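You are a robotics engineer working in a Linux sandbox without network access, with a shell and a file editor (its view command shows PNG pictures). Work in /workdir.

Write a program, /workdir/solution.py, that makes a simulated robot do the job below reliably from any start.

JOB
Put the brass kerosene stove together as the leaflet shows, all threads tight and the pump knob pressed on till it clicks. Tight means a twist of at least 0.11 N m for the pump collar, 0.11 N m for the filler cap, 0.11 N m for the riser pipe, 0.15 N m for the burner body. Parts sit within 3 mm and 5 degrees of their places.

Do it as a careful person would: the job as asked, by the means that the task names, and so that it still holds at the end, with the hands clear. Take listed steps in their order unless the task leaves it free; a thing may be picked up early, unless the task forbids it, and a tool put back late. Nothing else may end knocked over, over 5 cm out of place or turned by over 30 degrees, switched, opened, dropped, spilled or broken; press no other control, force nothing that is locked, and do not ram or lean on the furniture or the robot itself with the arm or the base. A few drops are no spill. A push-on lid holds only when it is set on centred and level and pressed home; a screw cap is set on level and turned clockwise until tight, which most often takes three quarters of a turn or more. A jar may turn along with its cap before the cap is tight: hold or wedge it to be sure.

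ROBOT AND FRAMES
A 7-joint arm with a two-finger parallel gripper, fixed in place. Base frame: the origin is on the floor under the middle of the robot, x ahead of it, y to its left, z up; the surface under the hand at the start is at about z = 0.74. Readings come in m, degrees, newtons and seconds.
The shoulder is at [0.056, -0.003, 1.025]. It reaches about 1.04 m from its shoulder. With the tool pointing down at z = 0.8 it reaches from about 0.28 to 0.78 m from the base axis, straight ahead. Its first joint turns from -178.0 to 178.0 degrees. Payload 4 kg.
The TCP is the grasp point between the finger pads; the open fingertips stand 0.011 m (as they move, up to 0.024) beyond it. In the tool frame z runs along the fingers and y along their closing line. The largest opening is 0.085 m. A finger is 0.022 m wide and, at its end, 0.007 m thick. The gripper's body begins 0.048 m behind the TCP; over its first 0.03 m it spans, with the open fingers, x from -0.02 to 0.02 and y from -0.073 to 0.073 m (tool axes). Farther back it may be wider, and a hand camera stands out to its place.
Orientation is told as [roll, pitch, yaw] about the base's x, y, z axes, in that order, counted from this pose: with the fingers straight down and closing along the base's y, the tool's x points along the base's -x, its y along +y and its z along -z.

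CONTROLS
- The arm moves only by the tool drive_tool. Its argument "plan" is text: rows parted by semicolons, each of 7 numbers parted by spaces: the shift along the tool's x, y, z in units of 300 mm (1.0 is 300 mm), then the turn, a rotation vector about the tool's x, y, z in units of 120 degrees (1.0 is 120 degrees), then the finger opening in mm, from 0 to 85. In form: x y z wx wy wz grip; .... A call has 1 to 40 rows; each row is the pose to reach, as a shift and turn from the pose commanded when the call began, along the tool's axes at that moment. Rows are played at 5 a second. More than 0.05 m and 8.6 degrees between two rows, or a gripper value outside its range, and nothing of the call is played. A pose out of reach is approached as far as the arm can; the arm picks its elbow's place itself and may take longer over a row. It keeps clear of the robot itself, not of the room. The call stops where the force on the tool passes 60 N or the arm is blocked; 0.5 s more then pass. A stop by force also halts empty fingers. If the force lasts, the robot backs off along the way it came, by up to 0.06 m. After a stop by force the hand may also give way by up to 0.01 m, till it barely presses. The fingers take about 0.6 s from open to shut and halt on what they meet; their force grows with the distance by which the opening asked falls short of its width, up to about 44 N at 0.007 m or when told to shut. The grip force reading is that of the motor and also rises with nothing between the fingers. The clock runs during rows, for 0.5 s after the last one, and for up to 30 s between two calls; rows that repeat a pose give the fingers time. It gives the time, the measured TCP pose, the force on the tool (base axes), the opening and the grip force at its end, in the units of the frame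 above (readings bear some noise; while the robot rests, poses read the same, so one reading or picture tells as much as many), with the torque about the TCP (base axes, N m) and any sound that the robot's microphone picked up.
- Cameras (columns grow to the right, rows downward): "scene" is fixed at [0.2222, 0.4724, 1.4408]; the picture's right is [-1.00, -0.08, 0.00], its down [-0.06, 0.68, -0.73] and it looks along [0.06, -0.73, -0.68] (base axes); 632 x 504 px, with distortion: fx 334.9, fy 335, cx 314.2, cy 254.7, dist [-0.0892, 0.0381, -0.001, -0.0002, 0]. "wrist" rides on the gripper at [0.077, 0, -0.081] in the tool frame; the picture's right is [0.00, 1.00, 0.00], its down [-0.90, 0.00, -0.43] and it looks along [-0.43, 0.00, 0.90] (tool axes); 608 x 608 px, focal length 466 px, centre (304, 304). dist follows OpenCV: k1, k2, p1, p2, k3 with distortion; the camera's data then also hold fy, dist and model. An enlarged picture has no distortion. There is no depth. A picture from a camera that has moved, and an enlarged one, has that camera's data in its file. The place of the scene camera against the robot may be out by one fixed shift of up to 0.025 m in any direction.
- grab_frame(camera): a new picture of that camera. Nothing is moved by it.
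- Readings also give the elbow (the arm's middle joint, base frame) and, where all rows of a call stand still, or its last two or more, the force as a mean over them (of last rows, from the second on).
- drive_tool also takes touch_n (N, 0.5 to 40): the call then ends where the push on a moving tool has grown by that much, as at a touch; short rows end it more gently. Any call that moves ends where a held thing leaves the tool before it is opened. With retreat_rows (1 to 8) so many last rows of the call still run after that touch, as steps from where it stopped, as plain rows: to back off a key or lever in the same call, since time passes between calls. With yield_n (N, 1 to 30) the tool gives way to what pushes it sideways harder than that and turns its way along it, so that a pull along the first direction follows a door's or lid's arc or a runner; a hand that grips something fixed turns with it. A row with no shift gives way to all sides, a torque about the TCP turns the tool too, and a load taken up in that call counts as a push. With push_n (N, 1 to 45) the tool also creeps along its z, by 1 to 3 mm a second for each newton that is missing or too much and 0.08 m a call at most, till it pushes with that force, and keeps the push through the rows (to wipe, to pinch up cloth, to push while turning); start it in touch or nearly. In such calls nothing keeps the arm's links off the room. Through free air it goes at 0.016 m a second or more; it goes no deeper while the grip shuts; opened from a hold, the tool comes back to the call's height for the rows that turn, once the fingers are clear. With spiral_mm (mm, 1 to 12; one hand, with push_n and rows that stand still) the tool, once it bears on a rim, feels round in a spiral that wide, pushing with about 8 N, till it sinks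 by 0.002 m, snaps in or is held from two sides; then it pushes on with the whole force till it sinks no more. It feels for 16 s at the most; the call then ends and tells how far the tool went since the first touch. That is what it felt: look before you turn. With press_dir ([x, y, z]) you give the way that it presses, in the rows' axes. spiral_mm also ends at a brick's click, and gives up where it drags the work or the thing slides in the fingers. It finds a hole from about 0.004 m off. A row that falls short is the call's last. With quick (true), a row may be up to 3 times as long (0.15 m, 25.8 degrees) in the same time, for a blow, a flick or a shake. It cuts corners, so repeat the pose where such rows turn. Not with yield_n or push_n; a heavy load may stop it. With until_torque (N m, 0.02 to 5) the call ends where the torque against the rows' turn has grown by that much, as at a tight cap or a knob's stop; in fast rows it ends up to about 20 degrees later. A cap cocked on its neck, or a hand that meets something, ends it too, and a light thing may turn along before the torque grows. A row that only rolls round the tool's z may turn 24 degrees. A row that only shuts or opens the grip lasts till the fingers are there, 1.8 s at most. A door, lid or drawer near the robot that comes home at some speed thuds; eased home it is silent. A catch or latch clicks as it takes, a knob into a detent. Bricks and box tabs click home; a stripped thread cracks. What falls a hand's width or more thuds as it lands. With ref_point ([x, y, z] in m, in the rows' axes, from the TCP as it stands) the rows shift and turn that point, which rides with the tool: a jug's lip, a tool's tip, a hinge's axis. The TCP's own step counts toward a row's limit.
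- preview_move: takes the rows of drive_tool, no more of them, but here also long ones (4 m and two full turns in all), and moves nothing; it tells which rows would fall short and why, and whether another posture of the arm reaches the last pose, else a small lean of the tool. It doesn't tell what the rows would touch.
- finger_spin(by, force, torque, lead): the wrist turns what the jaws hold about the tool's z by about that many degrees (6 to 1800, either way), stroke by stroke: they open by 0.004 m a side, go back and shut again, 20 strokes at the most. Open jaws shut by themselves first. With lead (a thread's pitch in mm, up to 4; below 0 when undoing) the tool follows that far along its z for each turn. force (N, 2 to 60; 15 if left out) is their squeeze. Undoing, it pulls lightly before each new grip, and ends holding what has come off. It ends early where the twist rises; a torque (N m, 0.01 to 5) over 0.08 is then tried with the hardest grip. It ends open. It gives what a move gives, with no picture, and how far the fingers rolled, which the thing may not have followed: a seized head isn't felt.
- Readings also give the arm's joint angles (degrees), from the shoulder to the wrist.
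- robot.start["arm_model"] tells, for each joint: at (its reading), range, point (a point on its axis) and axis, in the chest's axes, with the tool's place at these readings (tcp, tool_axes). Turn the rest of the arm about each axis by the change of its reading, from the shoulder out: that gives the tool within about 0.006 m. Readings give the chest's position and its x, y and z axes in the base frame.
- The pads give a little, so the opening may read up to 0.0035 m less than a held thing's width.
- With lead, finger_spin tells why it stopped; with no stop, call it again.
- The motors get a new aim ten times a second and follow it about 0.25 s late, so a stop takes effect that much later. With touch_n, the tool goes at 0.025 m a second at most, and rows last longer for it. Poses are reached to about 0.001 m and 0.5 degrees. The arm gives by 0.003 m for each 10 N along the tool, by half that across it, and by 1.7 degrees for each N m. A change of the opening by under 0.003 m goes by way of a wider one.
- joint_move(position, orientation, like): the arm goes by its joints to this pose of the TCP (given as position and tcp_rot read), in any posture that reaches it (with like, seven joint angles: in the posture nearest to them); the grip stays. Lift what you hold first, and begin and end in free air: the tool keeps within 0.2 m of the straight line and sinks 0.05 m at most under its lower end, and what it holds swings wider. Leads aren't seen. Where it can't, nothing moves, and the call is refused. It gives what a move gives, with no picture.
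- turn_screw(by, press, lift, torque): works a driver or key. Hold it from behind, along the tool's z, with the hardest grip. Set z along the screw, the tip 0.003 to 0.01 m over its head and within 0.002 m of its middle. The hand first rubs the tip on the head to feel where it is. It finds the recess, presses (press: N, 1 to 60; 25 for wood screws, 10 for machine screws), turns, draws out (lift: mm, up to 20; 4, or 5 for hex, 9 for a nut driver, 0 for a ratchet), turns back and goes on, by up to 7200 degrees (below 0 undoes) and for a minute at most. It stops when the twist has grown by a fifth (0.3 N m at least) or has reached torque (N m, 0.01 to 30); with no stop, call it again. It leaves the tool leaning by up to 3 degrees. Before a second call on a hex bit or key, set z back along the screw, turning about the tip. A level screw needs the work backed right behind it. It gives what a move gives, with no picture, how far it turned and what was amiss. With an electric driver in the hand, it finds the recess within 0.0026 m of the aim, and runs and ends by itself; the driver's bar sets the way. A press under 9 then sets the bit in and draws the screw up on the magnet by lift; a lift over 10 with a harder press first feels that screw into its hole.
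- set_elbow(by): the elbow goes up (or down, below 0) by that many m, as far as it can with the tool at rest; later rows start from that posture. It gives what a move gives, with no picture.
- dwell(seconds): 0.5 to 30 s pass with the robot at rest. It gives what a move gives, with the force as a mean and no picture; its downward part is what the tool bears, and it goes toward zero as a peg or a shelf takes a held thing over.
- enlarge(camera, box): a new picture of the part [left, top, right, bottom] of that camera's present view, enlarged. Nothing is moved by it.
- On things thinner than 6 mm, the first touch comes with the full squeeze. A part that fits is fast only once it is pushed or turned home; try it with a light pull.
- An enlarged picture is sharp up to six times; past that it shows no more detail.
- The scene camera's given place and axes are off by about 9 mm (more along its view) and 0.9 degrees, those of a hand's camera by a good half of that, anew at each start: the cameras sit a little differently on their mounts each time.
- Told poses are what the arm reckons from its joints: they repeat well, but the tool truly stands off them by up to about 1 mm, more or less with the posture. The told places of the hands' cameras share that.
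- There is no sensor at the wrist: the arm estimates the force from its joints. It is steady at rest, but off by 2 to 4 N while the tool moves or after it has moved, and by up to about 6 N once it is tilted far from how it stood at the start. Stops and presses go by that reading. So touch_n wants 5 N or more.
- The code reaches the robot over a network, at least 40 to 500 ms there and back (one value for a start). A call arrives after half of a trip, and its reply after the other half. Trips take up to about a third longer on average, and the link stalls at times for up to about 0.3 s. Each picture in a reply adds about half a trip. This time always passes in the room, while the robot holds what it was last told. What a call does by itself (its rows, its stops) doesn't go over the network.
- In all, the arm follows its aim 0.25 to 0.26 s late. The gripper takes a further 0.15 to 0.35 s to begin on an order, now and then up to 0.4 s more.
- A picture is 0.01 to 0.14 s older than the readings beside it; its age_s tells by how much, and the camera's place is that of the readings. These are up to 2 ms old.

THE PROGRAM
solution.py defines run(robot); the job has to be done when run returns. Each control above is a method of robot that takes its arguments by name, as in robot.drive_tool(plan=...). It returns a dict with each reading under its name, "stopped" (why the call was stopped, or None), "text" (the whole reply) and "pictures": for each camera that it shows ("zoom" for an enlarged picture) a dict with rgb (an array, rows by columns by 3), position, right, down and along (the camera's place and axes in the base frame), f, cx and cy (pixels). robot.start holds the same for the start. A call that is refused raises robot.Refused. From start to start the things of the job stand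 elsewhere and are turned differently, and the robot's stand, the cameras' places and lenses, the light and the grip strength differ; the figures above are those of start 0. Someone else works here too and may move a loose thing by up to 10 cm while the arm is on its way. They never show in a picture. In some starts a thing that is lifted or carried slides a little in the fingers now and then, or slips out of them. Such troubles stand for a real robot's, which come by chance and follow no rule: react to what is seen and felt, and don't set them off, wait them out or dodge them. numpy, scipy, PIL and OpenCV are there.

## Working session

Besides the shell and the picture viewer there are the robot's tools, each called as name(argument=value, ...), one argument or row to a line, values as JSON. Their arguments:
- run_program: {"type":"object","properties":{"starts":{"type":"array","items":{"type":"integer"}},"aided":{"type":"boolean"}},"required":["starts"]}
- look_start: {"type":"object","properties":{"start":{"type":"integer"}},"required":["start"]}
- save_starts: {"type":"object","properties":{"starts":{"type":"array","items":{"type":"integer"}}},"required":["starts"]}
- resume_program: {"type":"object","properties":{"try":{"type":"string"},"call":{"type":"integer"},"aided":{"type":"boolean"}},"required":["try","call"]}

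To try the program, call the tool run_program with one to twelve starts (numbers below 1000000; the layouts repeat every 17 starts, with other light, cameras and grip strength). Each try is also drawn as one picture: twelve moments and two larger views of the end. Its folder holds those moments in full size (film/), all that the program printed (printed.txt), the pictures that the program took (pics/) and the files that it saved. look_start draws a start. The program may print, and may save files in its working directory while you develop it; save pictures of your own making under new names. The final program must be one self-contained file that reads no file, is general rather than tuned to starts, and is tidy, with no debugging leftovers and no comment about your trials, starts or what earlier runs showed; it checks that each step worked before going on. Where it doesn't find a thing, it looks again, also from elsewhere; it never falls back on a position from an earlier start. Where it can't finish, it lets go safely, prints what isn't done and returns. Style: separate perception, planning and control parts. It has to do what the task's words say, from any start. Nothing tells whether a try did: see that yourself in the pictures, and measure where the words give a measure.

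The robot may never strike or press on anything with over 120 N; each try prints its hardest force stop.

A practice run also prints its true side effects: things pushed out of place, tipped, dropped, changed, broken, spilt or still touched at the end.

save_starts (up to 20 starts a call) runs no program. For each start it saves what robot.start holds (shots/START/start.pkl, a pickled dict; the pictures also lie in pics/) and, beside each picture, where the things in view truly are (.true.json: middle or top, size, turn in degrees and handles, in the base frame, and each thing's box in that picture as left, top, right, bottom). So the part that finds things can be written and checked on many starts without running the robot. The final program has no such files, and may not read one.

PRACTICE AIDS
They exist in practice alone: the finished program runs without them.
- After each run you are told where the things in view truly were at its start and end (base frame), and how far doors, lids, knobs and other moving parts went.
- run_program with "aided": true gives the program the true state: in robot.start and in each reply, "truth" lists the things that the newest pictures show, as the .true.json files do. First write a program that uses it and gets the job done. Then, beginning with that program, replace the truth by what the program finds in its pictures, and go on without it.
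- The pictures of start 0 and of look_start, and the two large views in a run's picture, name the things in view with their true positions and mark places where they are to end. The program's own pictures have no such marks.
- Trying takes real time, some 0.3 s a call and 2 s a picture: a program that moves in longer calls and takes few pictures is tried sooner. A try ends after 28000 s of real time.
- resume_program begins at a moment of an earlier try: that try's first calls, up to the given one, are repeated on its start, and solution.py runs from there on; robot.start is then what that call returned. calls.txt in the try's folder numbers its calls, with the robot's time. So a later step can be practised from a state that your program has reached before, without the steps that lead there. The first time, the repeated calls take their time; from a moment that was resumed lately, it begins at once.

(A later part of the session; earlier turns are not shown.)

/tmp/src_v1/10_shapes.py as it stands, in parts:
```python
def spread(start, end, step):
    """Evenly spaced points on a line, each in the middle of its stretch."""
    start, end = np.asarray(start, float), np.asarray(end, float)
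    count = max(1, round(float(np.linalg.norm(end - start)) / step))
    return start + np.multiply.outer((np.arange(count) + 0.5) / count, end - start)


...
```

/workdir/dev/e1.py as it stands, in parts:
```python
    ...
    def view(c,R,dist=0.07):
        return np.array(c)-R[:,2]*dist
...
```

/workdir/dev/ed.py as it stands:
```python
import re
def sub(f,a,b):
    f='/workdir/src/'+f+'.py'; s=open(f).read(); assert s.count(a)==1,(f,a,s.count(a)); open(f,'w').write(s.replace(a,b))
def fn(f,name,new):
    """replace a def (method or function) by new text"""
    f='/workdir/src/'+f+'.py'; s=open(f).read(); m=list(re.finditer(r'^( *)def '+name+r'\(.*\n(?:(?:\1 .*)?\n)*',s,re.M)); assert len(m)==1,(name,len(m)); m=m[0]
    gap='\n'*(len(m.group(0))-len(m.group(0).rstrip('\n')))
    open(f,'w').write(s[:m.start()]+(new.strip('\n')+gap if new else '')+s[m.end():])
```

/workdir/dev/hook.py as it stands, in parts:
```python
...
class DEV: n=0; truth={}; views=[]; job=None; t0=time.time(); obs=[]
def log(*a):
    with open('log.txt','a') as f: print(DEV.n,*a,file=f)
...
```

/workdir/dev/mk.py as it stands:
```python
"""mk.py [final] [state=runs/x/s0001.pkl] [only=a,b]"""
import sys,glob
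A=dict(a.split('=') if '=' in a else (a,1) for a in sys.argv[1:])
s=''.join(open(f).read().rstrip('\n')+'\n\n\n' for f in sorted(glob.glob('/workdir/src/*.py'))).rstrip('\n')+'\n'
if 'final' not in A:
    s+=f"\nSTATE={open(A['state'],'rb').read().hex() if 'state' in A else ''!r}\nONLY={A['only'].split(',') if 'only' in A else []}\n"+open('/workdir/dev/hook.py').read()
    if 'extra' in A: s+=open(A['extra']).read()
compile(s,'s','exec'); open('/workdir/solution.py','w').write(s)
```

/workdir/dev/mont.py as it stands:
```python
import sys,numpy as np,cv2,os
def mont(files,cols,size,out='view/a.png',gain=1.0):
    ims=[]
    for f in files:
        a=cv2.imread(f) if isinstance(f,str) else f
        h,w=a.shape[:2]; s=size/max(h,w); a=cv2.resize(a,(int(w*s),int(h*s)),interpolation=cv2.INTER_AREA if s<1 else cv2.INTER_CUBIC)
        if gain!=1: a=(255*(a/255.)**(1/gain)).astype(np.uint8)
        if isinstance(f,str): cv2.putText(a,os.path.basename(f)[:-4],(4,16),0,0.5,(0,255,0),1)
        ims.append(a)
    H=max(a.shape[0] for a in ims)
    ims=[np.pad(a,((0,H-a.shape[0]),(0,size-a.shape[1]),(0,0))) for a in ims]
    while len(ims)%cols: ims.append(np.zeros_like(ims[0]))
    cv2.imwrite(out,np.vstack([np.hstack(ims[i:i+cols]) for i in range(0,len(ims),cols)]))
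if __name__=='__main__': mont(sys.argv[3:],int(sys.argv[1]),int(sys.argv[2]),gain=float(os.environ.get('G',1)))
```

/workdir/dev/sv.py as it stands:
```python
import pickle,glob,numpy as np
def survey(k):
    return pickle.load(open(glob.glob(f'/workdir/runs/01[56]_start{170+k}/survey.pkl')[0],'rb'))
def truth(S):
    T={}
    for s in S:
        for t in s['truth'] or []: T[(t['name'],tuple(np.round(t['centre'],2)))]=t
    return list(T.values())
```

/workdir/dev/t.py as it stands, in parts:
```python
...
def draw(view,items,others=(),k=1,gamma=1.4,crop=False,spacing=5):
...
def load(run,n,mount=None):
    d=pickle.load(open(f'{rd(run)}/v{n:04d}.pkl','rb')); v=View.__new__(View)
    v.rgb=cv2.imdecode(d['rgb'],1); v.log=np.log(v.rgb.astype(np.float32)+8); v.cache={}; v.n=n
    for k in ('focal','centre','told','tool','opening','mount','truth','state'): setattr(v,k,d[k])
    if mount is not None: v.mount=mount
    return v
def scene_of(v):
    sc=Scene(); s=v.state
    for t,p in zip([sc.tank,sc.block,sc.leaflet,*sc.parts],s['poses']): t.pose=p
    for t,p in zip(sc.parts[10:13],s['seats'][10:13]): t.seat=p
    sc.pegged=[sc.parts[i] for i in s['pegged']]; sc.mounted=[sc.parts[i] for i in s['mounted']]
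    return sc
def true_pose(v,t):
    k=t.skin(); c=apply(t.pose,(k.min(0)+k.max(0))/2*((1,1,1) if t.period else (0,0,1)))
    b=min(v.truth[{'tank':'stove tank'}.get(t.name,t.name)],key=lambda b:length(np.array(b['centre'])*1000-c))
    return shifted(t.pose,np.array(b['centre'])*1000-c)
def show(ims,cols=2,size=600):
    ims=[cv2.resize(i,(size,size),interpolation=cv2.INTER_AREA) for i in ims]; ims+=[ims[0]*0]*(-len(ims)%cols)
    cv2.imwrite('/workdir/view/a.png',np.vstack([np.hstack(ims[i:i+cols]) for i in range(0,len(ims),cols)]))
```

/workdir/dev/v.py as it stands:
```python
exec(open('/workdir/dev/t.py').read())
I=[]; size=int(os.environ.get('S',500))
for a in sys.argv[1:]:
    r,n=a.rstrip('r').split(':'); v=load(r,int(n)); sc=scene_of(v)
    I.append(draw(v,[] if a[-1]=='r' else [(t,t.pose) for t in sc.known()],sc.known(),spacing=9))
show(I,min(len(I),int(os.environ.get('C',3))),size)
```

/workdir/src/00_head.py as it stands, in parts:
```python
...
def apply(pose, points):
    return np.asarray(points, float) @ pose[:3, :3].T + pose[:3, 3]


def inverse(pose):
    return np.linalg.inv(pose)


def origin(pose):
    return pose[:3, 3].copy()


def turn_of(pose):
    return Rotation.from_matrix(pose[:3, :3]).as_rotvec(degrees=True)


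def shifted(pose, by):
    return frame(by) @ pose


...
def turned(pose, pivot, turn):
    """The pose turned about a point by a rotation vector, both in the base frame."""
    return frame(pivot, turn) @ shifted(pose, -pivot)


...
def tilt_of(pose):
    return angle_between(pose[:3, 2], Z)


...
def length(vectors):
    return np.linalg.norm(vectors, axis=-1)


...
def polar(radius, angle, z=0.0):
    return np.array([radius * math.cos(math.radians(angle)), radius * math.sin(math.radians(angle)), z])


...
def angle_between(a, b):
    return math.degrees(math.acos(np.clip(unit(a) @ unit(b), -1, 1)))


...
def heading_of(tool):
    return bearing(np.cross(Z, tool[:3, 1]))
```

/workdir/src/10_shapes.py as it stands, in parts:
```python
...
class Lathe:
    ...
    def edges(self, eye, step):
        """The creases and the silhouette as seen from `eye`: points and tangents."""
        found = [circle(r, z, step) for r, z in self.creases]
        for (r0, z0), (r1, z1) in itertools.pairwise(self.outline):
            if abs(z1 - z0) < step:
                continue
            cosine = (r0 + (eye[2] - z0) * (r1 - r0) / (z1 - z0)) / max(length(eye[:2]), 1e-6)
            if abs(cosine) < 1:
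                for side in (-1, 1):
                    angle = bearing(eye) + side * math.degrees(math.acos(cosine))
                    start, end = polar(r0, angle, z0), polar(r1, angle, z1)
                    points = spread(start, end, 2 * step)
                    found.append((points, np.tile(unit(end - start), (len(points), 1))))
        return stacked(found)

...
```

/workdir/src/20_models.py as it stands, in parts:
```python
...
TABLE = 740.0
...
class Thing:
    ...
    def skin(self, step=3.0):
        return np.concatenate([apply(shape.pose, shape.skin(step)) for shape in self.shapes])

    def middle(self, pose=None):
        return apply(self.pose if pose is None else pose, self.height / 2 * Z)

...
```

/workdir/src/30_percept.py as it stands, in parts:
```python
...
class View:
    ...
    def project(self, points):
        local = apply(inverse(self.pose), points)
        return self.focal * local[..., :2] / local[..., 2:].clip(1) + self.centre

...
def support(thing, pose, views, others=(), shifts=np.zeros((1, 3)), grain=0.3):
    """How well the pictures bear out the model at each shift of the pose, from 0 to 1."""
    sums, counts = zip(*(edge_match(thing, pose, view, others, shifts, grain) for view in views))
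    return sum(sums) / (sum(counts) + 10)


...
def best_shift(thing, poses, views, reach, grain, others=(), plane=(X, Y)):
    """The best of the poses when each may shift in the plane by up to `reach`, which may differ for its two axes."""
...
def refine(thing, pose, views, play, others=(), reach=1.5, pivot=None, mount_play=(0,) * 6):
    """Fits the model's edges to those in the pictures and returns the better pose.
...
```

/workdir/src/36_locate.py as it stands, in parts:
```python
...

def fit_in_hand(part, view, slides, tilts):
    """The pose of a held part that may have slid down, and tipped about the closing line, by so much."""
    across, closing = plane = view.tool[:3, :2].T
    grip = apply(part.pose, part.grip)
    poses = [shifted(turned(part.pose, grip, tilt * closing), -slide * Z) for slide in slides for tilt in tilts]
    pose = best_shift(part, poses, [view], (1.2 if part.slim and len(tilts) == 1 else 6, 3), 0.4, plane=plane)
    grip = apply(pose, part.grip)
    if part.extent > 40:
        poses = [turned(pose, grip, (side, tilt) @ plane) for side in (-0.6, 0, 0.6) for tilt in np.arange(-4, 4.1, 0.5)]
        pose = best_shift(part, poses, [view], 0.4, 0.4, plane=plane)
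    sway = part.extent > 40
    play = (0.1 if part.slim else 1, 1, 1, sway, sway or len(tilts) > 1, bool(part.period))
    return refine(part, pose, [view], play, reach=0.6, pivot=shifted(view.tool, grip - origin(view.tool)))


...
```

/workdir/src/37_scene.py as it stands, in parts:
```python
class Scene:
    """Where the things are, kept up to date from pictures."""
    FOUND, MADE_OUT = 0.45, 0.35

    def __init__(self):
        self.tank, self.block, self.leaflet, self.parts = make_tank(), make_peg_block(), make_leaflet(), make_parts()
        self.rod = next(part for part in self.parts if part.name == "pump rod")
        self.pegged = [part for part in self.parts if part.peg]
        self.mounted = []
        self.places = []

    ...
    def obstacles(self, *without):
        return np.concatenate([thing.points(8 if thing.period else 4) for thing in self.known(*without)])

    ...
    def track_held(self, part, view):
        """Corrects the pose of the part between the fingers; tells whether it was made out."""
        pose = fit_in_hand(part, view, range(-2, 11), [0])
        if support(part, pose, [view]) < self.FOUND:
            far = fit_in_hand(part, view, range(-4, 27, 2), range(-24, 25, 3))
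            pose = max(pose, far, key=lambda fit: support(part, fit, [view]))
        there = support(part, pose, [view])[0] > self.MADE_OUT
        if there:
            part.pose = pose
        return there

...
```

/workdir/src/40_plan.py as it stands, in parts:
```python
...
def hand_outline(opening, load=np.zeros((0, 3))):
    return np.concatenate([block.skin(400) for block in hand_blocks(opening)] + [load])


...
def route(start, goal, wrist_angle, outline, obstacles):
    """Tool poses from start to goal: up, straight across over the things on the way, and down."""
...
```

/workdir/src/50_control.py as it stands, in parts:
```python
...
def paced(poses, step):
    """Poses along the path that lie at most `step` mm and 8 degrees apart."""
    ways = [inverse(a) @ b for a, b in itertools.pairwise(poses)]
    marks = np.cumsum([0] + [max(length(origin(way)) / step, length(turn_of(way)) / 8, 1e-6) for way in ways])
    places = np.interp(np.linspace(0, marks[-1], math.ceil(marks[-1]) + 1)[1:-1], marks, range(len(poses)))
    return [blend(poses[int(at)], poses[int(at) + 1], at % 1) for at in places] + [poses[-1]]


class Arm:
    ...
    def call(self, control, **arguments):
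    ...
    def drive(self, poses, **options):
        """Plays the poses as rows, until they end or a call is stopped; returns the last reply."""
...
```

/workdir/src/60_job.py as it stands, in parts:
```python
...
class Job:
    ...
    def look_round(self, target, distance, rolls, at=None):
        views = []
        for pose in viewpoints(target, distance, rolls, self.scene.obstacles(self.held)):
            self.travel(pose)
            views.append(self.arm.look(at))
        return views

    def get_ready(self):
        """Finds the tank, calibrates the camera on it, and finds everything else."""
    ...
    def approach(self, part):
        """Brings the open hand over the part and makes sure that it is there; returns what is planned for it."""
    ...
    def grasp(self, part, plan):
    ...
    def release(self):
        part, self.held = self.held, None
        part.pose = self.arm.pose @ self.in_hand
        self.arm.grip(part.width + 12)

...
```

View /workdir/view/a.png

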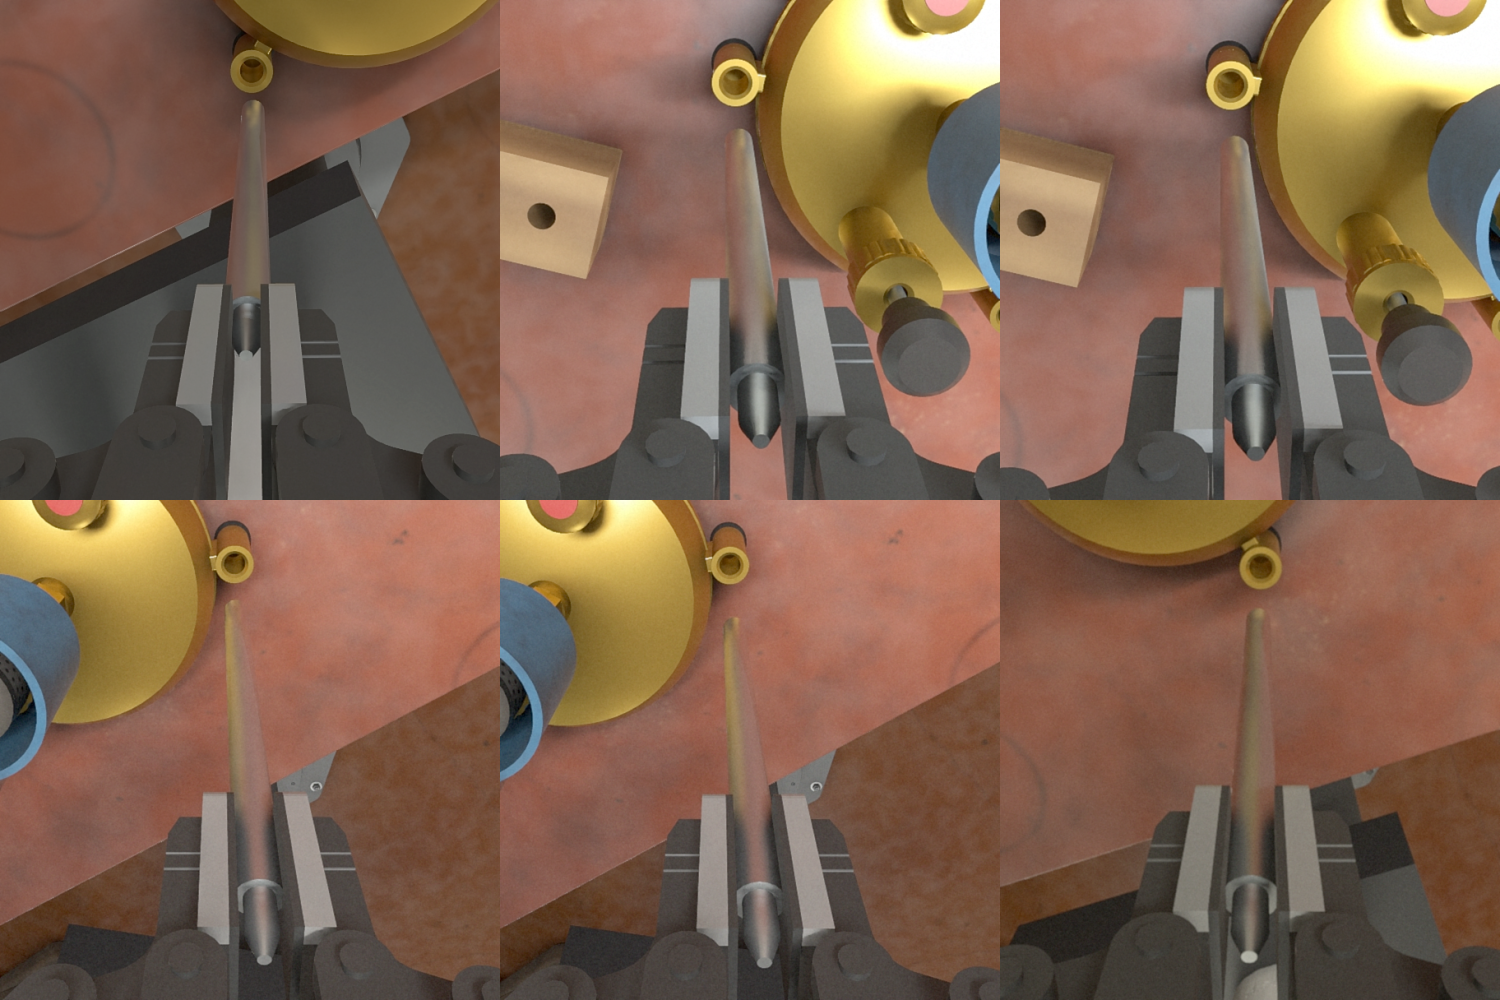

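```bash
cd /workdir && export OMP_NUM_THREADS=1 && cat > dev/l3.py <<'E'
"""in-hand fits against truth: l3.py runs names"""
exec(open('/workdir/dev/t.py').read())
import collections
if os.environ.get('X'): exec(open(os.environ['X']).read())
R=collections.defaultdict(list)
for d in sorted(sum([glob.glob('runs/%03d_*'%int(a)) for a in sys.argv[1].split(',')],[])):
    for l in open(d+'/log.txt'):
        m=re.match(r'(\d+)  < track_held ('+(sys.argv[2] if len(sys.argv)>2 else r'\w+ \w+')+')',l)
        if not m: continue
        v=load(d[5:],int(m[1])); sc=scene_of(v); P=[p for p in sc.parts if p.name==m[2]]; p=min(P,key=lambda p:length((p.middle()-origin(v.tool))[:2]))
        tt=min(v.truth[p.name],key=lambda b:length(np.array(b['centre'])*1000-p.middle()))['tilt']
        if tt>90: continue
        p0=p.pose; T=true_pose(v,p); t0=time.time(); ok=sc.track_held(p,v); Rt=v.tool[:3,:3]; e=(p.middle()-p.middle(T))@Rt*(not p.period); s=support(p,p.pose,[v])[0]
        R[p.name].append([*e,abs(tilt_of(p.pose)-tt),s,time.time()-t0])
        if abs(e[2])>2 or length(e[:2])>2.6 or abs(tilt_of(p.pose)-tt)>1.3 or s<.45: print(d[5:],m[1],p.name,ok,'foot d',(origin(p.pose)-origin(p0))@Rt,'err',e,'tilt %.1f/%d %.2f'%(tilt_of(p.pose),tt,s))
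for n,a in R.items(): a=np.array(a); print(f'{n:14s}',len(a),'mean',a.mean(0),'sd',a.std(0)[:3],'min %.2f'%a[:,4].min())
E
python3 - <<'E'
import sys; sys.path.append('dev')
from ed import *
fn('36_locate','fit_in_hand','''
def fit_in_hand(part, view, slides, tilts):
    """The pose of a held part that may have slid down, and tipped about the closing line, by so much."""
    plane, sways = view.tool[:3, :2].T, part.extent > 40
    grip = apply(part.pose, part.grip)
    poses = [shifted(turned(part.pose, grip, tilt * plane[1]), -slide * Z) for slide in slides for tilt in tilts]
    pose = best_shift(part, poses, [view], (6, 3), 0.4, plane=plane)
    grip = apply(pose, part.grip)
    if sways:
        swayed = itertools.product((-0.6, 0, 0.6), np.arange(-4, 4.1, 0.5))
        pose = best_shift(part, [turned(pose, grip, by @ plane) for by in swayed], [view], 0.4, 0.4, plane=plane)
    play = (1, 1, 1, sways, sways or len(tilts) > 1, bool(part.period))
    return refine(part, pose, [view], play, reach=0.6, pivot=shifted(view.tool, grip - origin(view.tool)))
''')
sub('37_scene','''        if support(part, pose, [view]) < self.FOUND:
            far = fit_in_hand(part, view, range(-4, 27, 2), range(-24, 25, 3))
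            pose = max(pose, far, key=lambda fit: support(part, fit, [view]))
''','''        if support(part, pose, [view]) < self.CERTAIN:
            far = fit_in_hand(part, view, range(-10, 29, 2), range(-24, 25, 3))
            if support(part, far, [view]) > support(part, pose, [view]) + 0.04:
                pose = far
''')
sub('37_scene','FOUND, MADE_OUT = 0.45, 0.35','CERTAIN, FOUND, MADE_OUT = 0.62, 0.45, 0.35')
E
python3 dev/l3.py 24,25 "stove leg|pump rod" & python3 dev/l3.py 24,25 "riser pipe|spirit cup|burner body|wind shield|pan ring" > /tmp/b.txt; wait; cat /tmp/b.txt; python3 -c "
import pickle;d=pickle.load(open('shots/0/start.pkl','rb'));print([j['range'] for j in d['arm_model']['joints']] if 'joints' in d['arm_model'] else d['arm_model'])"
```

```text
024_start2 96 pump rod True foot d [-1.44  1.27  2.72] err [-2.17  0.62  2.53] tilt 1.1/0 0.75
024_start5 103 pump rod True foot d [-1.75 -1.43  1.68] err [-1.3  -1.37  2.09] tilt 0.9/0 0.63
024_start7 260 stove leg True foot d [ 1.47  1.16 -1.98] err [-0.15  0.7  -2.58] tilt 0.2/0 0.77
025_start13 277 stove leg True foot d [-0.82  2.    5.14] err [-1.2   1.14  4.18] tilt 0.6/0 0.51
025_start13 287 stove leg True foot d [-2.99  0.44  5.96] err [-4.2   1.09 10.2 ] tilt 0.2/0 0.51
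025_start13 294 stove leg True foot d [ 3.44  0.   -9.02] err [-3.99  0.86 -5.74] tilt 2.9/0 0.58
025_start13 374 stove leg True foot d [32.02 -0.72 15.33] err [ -2.73  -0.76 -13.3 ] tilt 12.4/20 0.77
025_start3 98 pump rod True foot d [-2.34 -1.09  0.78] err [-3.09 -0.3   1.18] tilt 1.0/0 0.58
025_start3 291 stove leg True foot d [-1.51 -0.45  3.95] err [-4.04 -0.75  3.68] tilt 1.3/0 0.49
025_start4 454 stove leg True foot d [ 1.15  0.96 -0.99] err [ 0.95  0.8  -0.59] tilt 0.3/0 0.39
025_start4 465 stove leg True foot d [ 2.76 -0.33 -2.04] err [ 0.05  1.44 -0.4 ] tilt 2.4/2 0.36
025_start9 101 pump rod True foot d [-0.48  1.14  1.57] err [-2.49  1.22  1.97] tilt 0.8/0 0.67
025_start9 289 stove leg True foot d [-6.44 -0.82 -1.91] err [ -6.77   1.6  -20.13] tilt 0.2/1 0.42
pump rod       12 mean [-1.86  0.02  1.04  0.69  0.66  0.62] sd [0.62 0.91 0.95] min 0.58
stove leg      36 mean [-0.56 -0.09 -0.95  0.64  0.63  0.93] sd [1.76 0.99 4.54] min 0.36
024_start2 322 pan ring False foot d [0. 0. 0.] err [ 0. -0.  0.] tilt 0.3/0 -0.01
024_start5 162 burner body True foot d [-0.44 -1.5   0.9 ] err [ 0.36 -1.66  0.4 ] tilt 0.5/2 0.49
024_start7 297 pan ring False foot d [0. 0. 0.] err [-0. -0.  0.] tilt 0.6/1 -0.01
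024_start8 320 pan ring False foot d [0. 0. 0.] err [-0. -0.  0.] tilt 0.2/0 0.01
025_start0 157 burner body True foot d [-0.56 -0.71  1.14] err [-1.12 -0.91  1.04] tilt 0.1/0 0.41
025_start5 154 burner body True foot d [-0.1  -0.88  0.29] err [ 0.39 -1.56  0.29] tilt 0.4/2 0.55
riser pipe     12 mean [-0.28 -0.01  0.23  0.4   0.63  1.02] sd [0.7  0.97 0.29] min 0.56
spirit cup     11 mean [-0.3  -0.34  0.3   0.35  0.52  4.14] sd [0.83 0.63 0.44] min 0.46
burner body    11 mean [-0.19 -0.08  0.71  0.59  0.5   2.88] sd [0.6  1.08 0.38] min 0.41
wind shield    11 mean [-0.31 -0.02  0.23  0.35  0.66  1.75] sd [0.66 0.87 0.37] min 0.61
pan ring       9 mean [0.   0.   0.   0.26 0.48 3.58] sd [0. 0. 0.] min -0.01
{'at': [-54.01, 17.11, 21.4, 79.8, -6.21, 84.21, -104.8], 'range': [[-175.0, 175.0], [-126.0, 126.0], [-175.0, 175.0], [2.0, 145.0], [-175.0, 175.0], [-117.0, 117.0], [-175.0, 175.0]], 'point': [[0.06, 0.0, -0.1284], [0.0557, -0.0032, 0.0], [0.0869, -0.057, 0.2011], [0.1294, -0.1054, 0.4014], [0.1885, -0.3042, 0.3798], [0.2157, -0.406, 0.3692], [0.2159, -0.406, 0.2017]], 'axis': [[0.0, 0.0, 1.0], [0.8091, 0.5876, 0.0], [-0.1729, 0.2381, -0.9557], [0.9583, 0.2649, -0.1074], [-0.2546, 0.9618, 0.1004], [0.9667, 0.2559, 0.0002], [-0.0003, 0.0004, 1.0]], 'slides': [False, False, False, False, False, False, False], 'tcp': [0.2159, -0.4061, 0.0597], 'tool_axes': [[-1.0, -0.0004, -0.0003], [-0.0004, 1.0, -0.0004], [0.0003, -0.0004, -1.0]]}
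```

```bash
cd /workdir && export OMP_NUM_THREADS=1 && python3 - <<'E'
import sys; sys.path.append('dev')
from ed import *
sub('10_shapes','points = spread(start, end, 2 * step)','points = spread(start, end, max(2 * step, abs(z1 - z0) / 16))')
E
python3 dev/l3.py 24,25 "stove leg"; cat > dev/l1.py <<'E'
exec(open('/workdir/dev/t.py').read())
I=[]
for r,n in (('25_13',277),('25_3',291),('25_4',454)):
    v=load(r,n); sc=scene_of(v); P=[p for p in sc.parts if p.name=='stove leg']; p=min(P,key=lambda p:length((p.middle()-origin(v.tool))[:2])); sc.track_held(p,v); T=p.pose
    for z,h in ((168,70),(10,70)):
        u=v.project(apply(T,z*Z)); k=3
        for items in ([],[(p,T)]):
            im=draw(v,items,k=k,spacing=2); I.append(cv2.getRectSubPix(im,(2*h*k,2*h*k),tuple((u+.5)*k)))
show(I,4,340)
E
python3 dev/l1.py
```

```text
025_start13 287 stove leg True foot d [ 6.5  -0.48 -1.09] err [1.68 0.32 2.69] tilt 2.3/0 0.41
025_start3 274 stove leg True foot d [23.24  0.19  3.77] err [ 7.21 -1.47  4.63] tilt 9.8/0 0.50
025_start4 454 stove leg True foot d [ 1.17  0.95 -1.  ] err [ 0.97  0.8  -0.61] tilt 0.3/0 0.44
025_start4 465 stove leg True foot d [ 2.77 -0.34 -2.05] err [ 0.07  1.44 -0.41] tilt 2.4/2 0.41
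025_start5 253 stove leg True foot d [ 0.81 -0.96 -1.95] err [ 2.13 -1.59 -1.85] tilt 0.2/0 0.62
025_start9 289 stove leg True foot d [16.2   0.2  19.06] err [6.51 2.41 1.37] tilt 6.1/1 0.42
stove leg      36 mean [ 0.52 -0.07 -0.17  0.8   0.6   0.49] sd [1.77 1.   1.26] min 0.41
```

View /workdir/view/a.png

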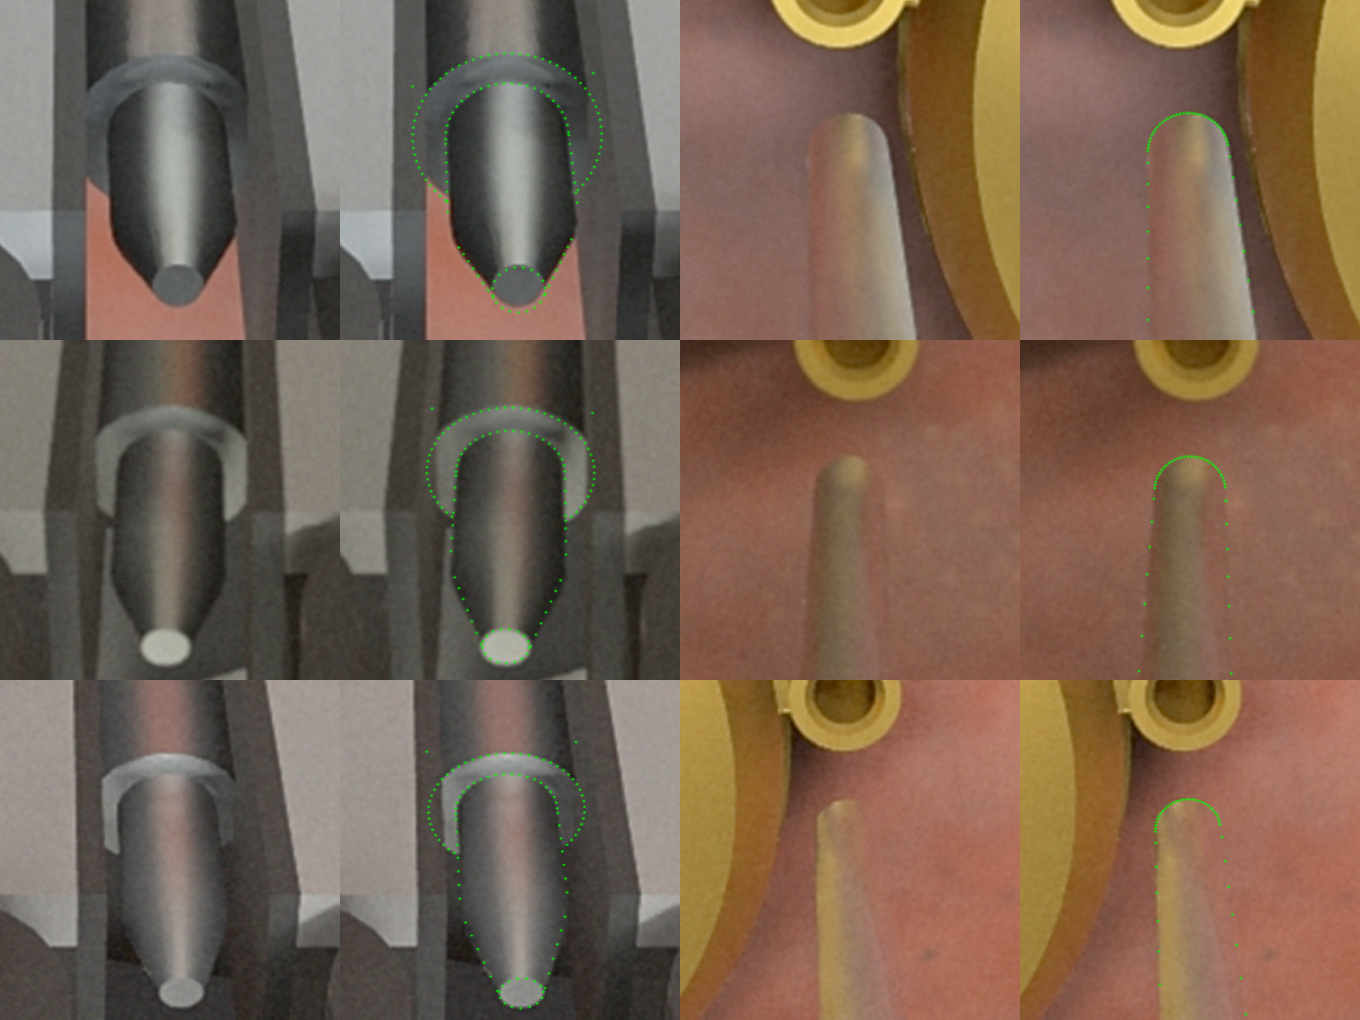

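```bash
cd /workdir && export OMP_NUM_THREADS=1 && python3 - <<'E'
import sys; sys.path.append('dev')
from ed import *
fn('30_percept','best_shift','''
def best_shift(thing, poses, views, reach, grain, others=(), plane=(X, Y), handicaps=0):
    """The best of the poses when each may shift in the plane by up to `reach`, which may differ for its two axes."""
    limits = np.broadcast_to(np.round(np.divide(reach, grain)), 2)
    steps = np.array(list(itertools.product(*(np.arange(-limit, limit + 1) for limit in limits))))
    shifts = grain * steps[length(steps / (limits + 0.5)) <= 1] @ plane
    scores = np.array([support(thing, pose, views, others, shifts, grain) for pose in poses])
    which = np.argmax(scores.max(1) - handicaps)
    return shifted(poses[which], shifts[scores[which].argmax()])
''')
fn('36_locate','fit_in_hand','''
def doubt(pose, expected):
    """How much more support it takes to believe that a held part has tipped from the expected pose to that one."""
    return 0.04 * math.sqrt(min(angle_between(pose[:3, 2], expected[:3, 2]), 9))


def fit_in_hand(part, view, slides, tilts):
    """The pose of a held part that may have slid down, and tipped about the closing line, by so much."""
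    def best(poses, reach):
        return best_shift(part, poses, [view], reach, 0.4, (), plane, [doubt(pose, part.pose) for pose in poses])

    plane, sways = view.tool[:3, :2].T, part.extent > 40
    grip = apply(part.pose, part.grip)
    tipped = [turned(part.pose, grip, tilt * plane[1]) for tilt in tilts]
    pose = best([shifted(pose, -slide * Z) for pose in tipped for slide in slides], (6, 3))
    grip = apply(pose, part.grip)
    if sways:
        swayed = itertools.product((-0.6, 0, 0.6), np.arange(-4, 4.1, 0.5))
        pose = best([turned(pose, grip, by @ plane) for by in swayed], 0.4)
    play = (1, 1, 1, sways, sways or len(tilts) > 1, bool(part.period))
    return refine(part, pose, [view], play, reach=0.6, pivot=shifted(view.tool, grip - origin(view.tool)))
''')
sub('37_scene','''            if support(part, far, [view]) > support(part, pose, [view]) + 0.04:
''','''            if support(part, far, [view]) > support(part, pose, [view]) + 0.02 + doubt(far, part.pose):
''')
E
python3 dev/l3.py 24,25 "stove leg|pump rod"; S=450 C=3 python3 dev/v.py 25_13:374r 25_4:195r 25_4:259r 25_4:187r 25_13:389r 25_13:334r 2>&1 | tail -1; ls runs/025_start4/v01[789]*
```

```text
024_start2 96 pump rod True foot d [-1.35  1.39  2.42] err [-1.89  0.4   2.22] tilt 0.8/0 0.72
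025_start13 287 stove leg True foot d [ 3.55 -0.05 -1.46] err [0.25 0.52 2.5 ] tilt 1.3/0 0.44
025_start3 98 pump rod True foot d [-2.38 -0.93  0.69] err [-2.93 -0.49  1.09] tilt 0.7/0 0.59
025_start3 274 stove leg True foot d [ 0.76  0.12 -2.05] err [ 0.27 -1.51 -2.44] tilt 0.4/0 0.45
025_start4 454 stove leg True foot d [ 1.17  0.95 -1.  ] err [ 0.97  0.8  -0.61] tilt 0.3/0 0.44
025_start4 465 stove leg True foot d [ 2.77 -0.34 -2.05] err [ 0.07  1.44 -0.41] tilt 2.4/2 0.41
025_start5 253 stove leg True foot d [ 0.81 -0.96 -1.95] err [ 2.13 -1.59 -1.85] tilt 0.2/0 0.62
025_start9 101 pump rod True foot d [-0.5   1.08  1.46] err [-2.27  1.31  1.85] tilt 0.5/0 0.72
pump rod       12 mean [-1.58  0.07  0.67  0.43  0.67  0.62] sd [0.78 1.01 0.89] min 0.59
stove leg      36 mean [ 0.11 -0.09 -0.36  0.37  0.6   0.51] sd [0.84 0.95 1.04] min 0.41
runs/025_start4/v0170.pkl
runs/025_start4/v0171.pkl
runs/025_start4/v0181.pkl
runs/025_start4/v0183.pkl
runs/025_start4/v0185.pkl
runs/025_start4/v0187.pkl
runs/025_start4/v0188.pkl
runs/025_start4/v0194.pkl
runs/025_start4/v0195.pkl
```

View /workdir/view/a.png

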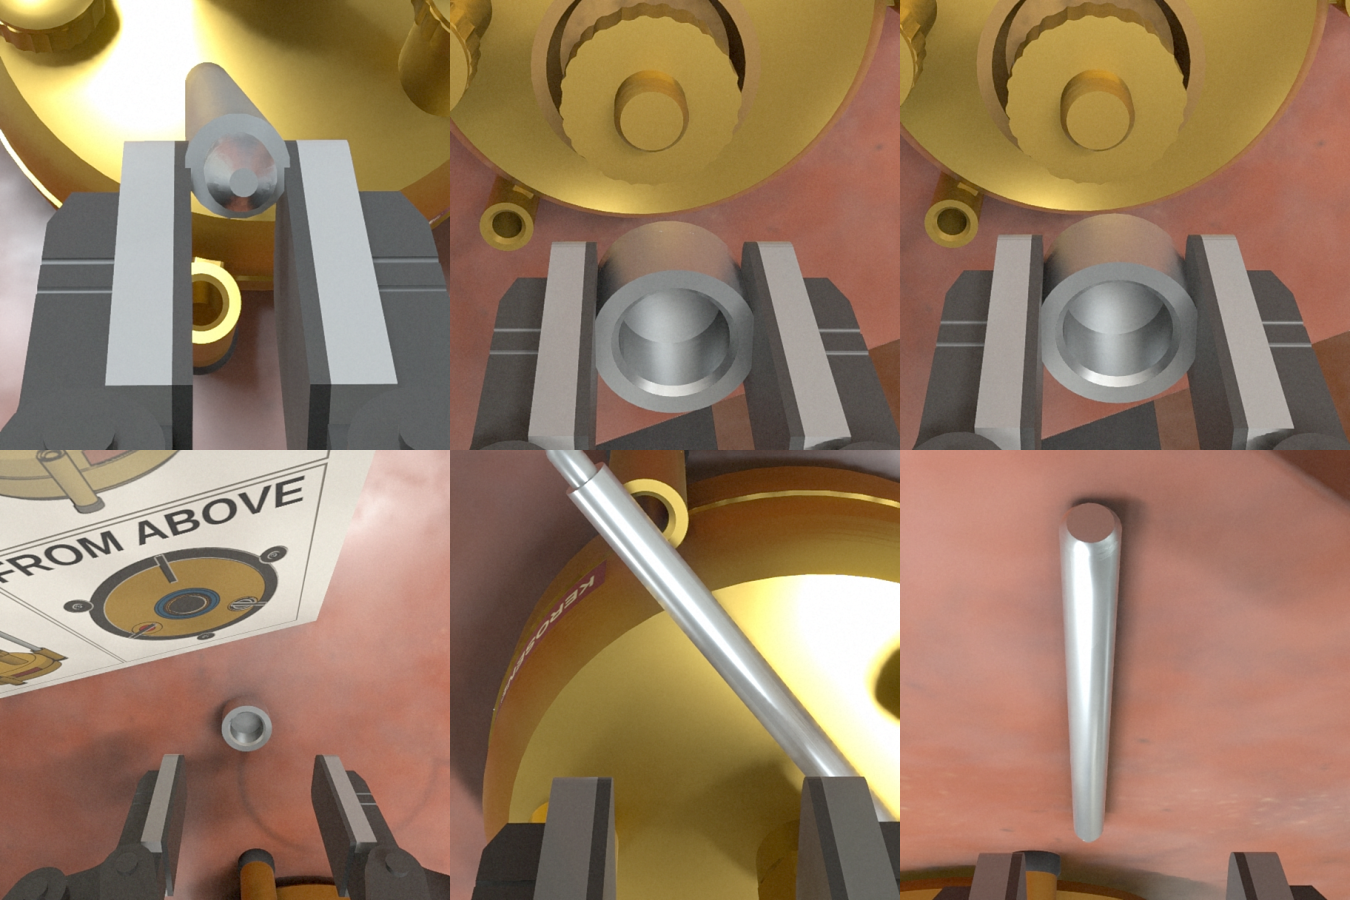

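```bash
cd /workdir && export OMP_NUM_THREADS=1 && cat > dev/x2.py <<'E'

# drop experiment: every part is let go at a random moment of its carry; pictures of where it ends
import random
def _run(robot):
    job=Job(robot); job.get_ready(); arm,sc=job.arm,job.scene; out=[]
    for part in sc.parts:
        try:
            plan,direct=job.approach(part); job.grasp(part,plan)
            tool=plan.target@plan.grasp; goal=shifted(tool,polar(-(0 if part.period else max(part.radius,15)),heading_of(tool),part.entry+35))
            outline=hand_outline(arm.width,apply(job.in_hand,part.skin(20)))
            P=paced([arm.pose,*route(arm.pose,goal,arm.joints[6],outline,sc.obstacles(part))],25)[:36]; k=random.randrange(len(P)); n=len(P); P=(P+[P[-1]]*4)[:k+4]
            rows=[(*origin(w)/300,*turn_of(w)/120,0 if i<k else part.width+10) for i,w in enumerate(inverse(arm.pose)@P)]
            arm.call('drive_tool',plan=';'.join(' '.join(f'{x:.6f}' for x in r) for r in rows))
        except Trouble as e: log('NOTE',e); k=n=-1
        if not job.held: arm.grip(85); arm.drive(paced([arm.pose,shifted(arm.pose,60*Z)],15)); continue
        job.release(); at=part.middle(); part.pose=None; arm.grip(85)
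        place=np.array([*at[:2],TABLE]); DEV.truth.pop(part.name,None); seen=[]
        try:
            far=job.look_round(place,400,(-70,0,70))
            def cands():
                T=DEV.truth.get(part.name,[]); known=[p.middle() for p in sc.parts if p.pose is not None and p.name==part.name]+[o['c'] for o in out if o['name']==part.name and o['c'] is not None]
                return [t for t in T if all(length(np.array(t['centre'])*1000-m)>12 for m in known)]
            if not cands(): arm.call('grab_frame',camera='scene')
            T=cands(); c=np.array(T[0]['centre'])*1000 if T else None; near=[]
            if T and c[2]>700: near=job.look_round(c,260,(-70,0,70),c+(part.extent+10)*np.r_[np.eye(3),-np.eye(3)])
        except Trouble as e: log('NOTE',e); continue
        T=cands() or T; c2=np.array(T[0]['centre'])*1000 if T else None
        out.append(dict(name=part.name,index=sc.parts.index(part),at=at,c=c2,c0=c,truth=T[0] if T else None,far=[v.n for v in far],near=[v.n for v in near],k=k,n=n,tank=origin(sc.tank.pose)))
        pickle.dump(out,open('drops.pkl','wb'))
E
python3 dev/mk.py extra=dev/x2.py
```

```text
(no output)
```

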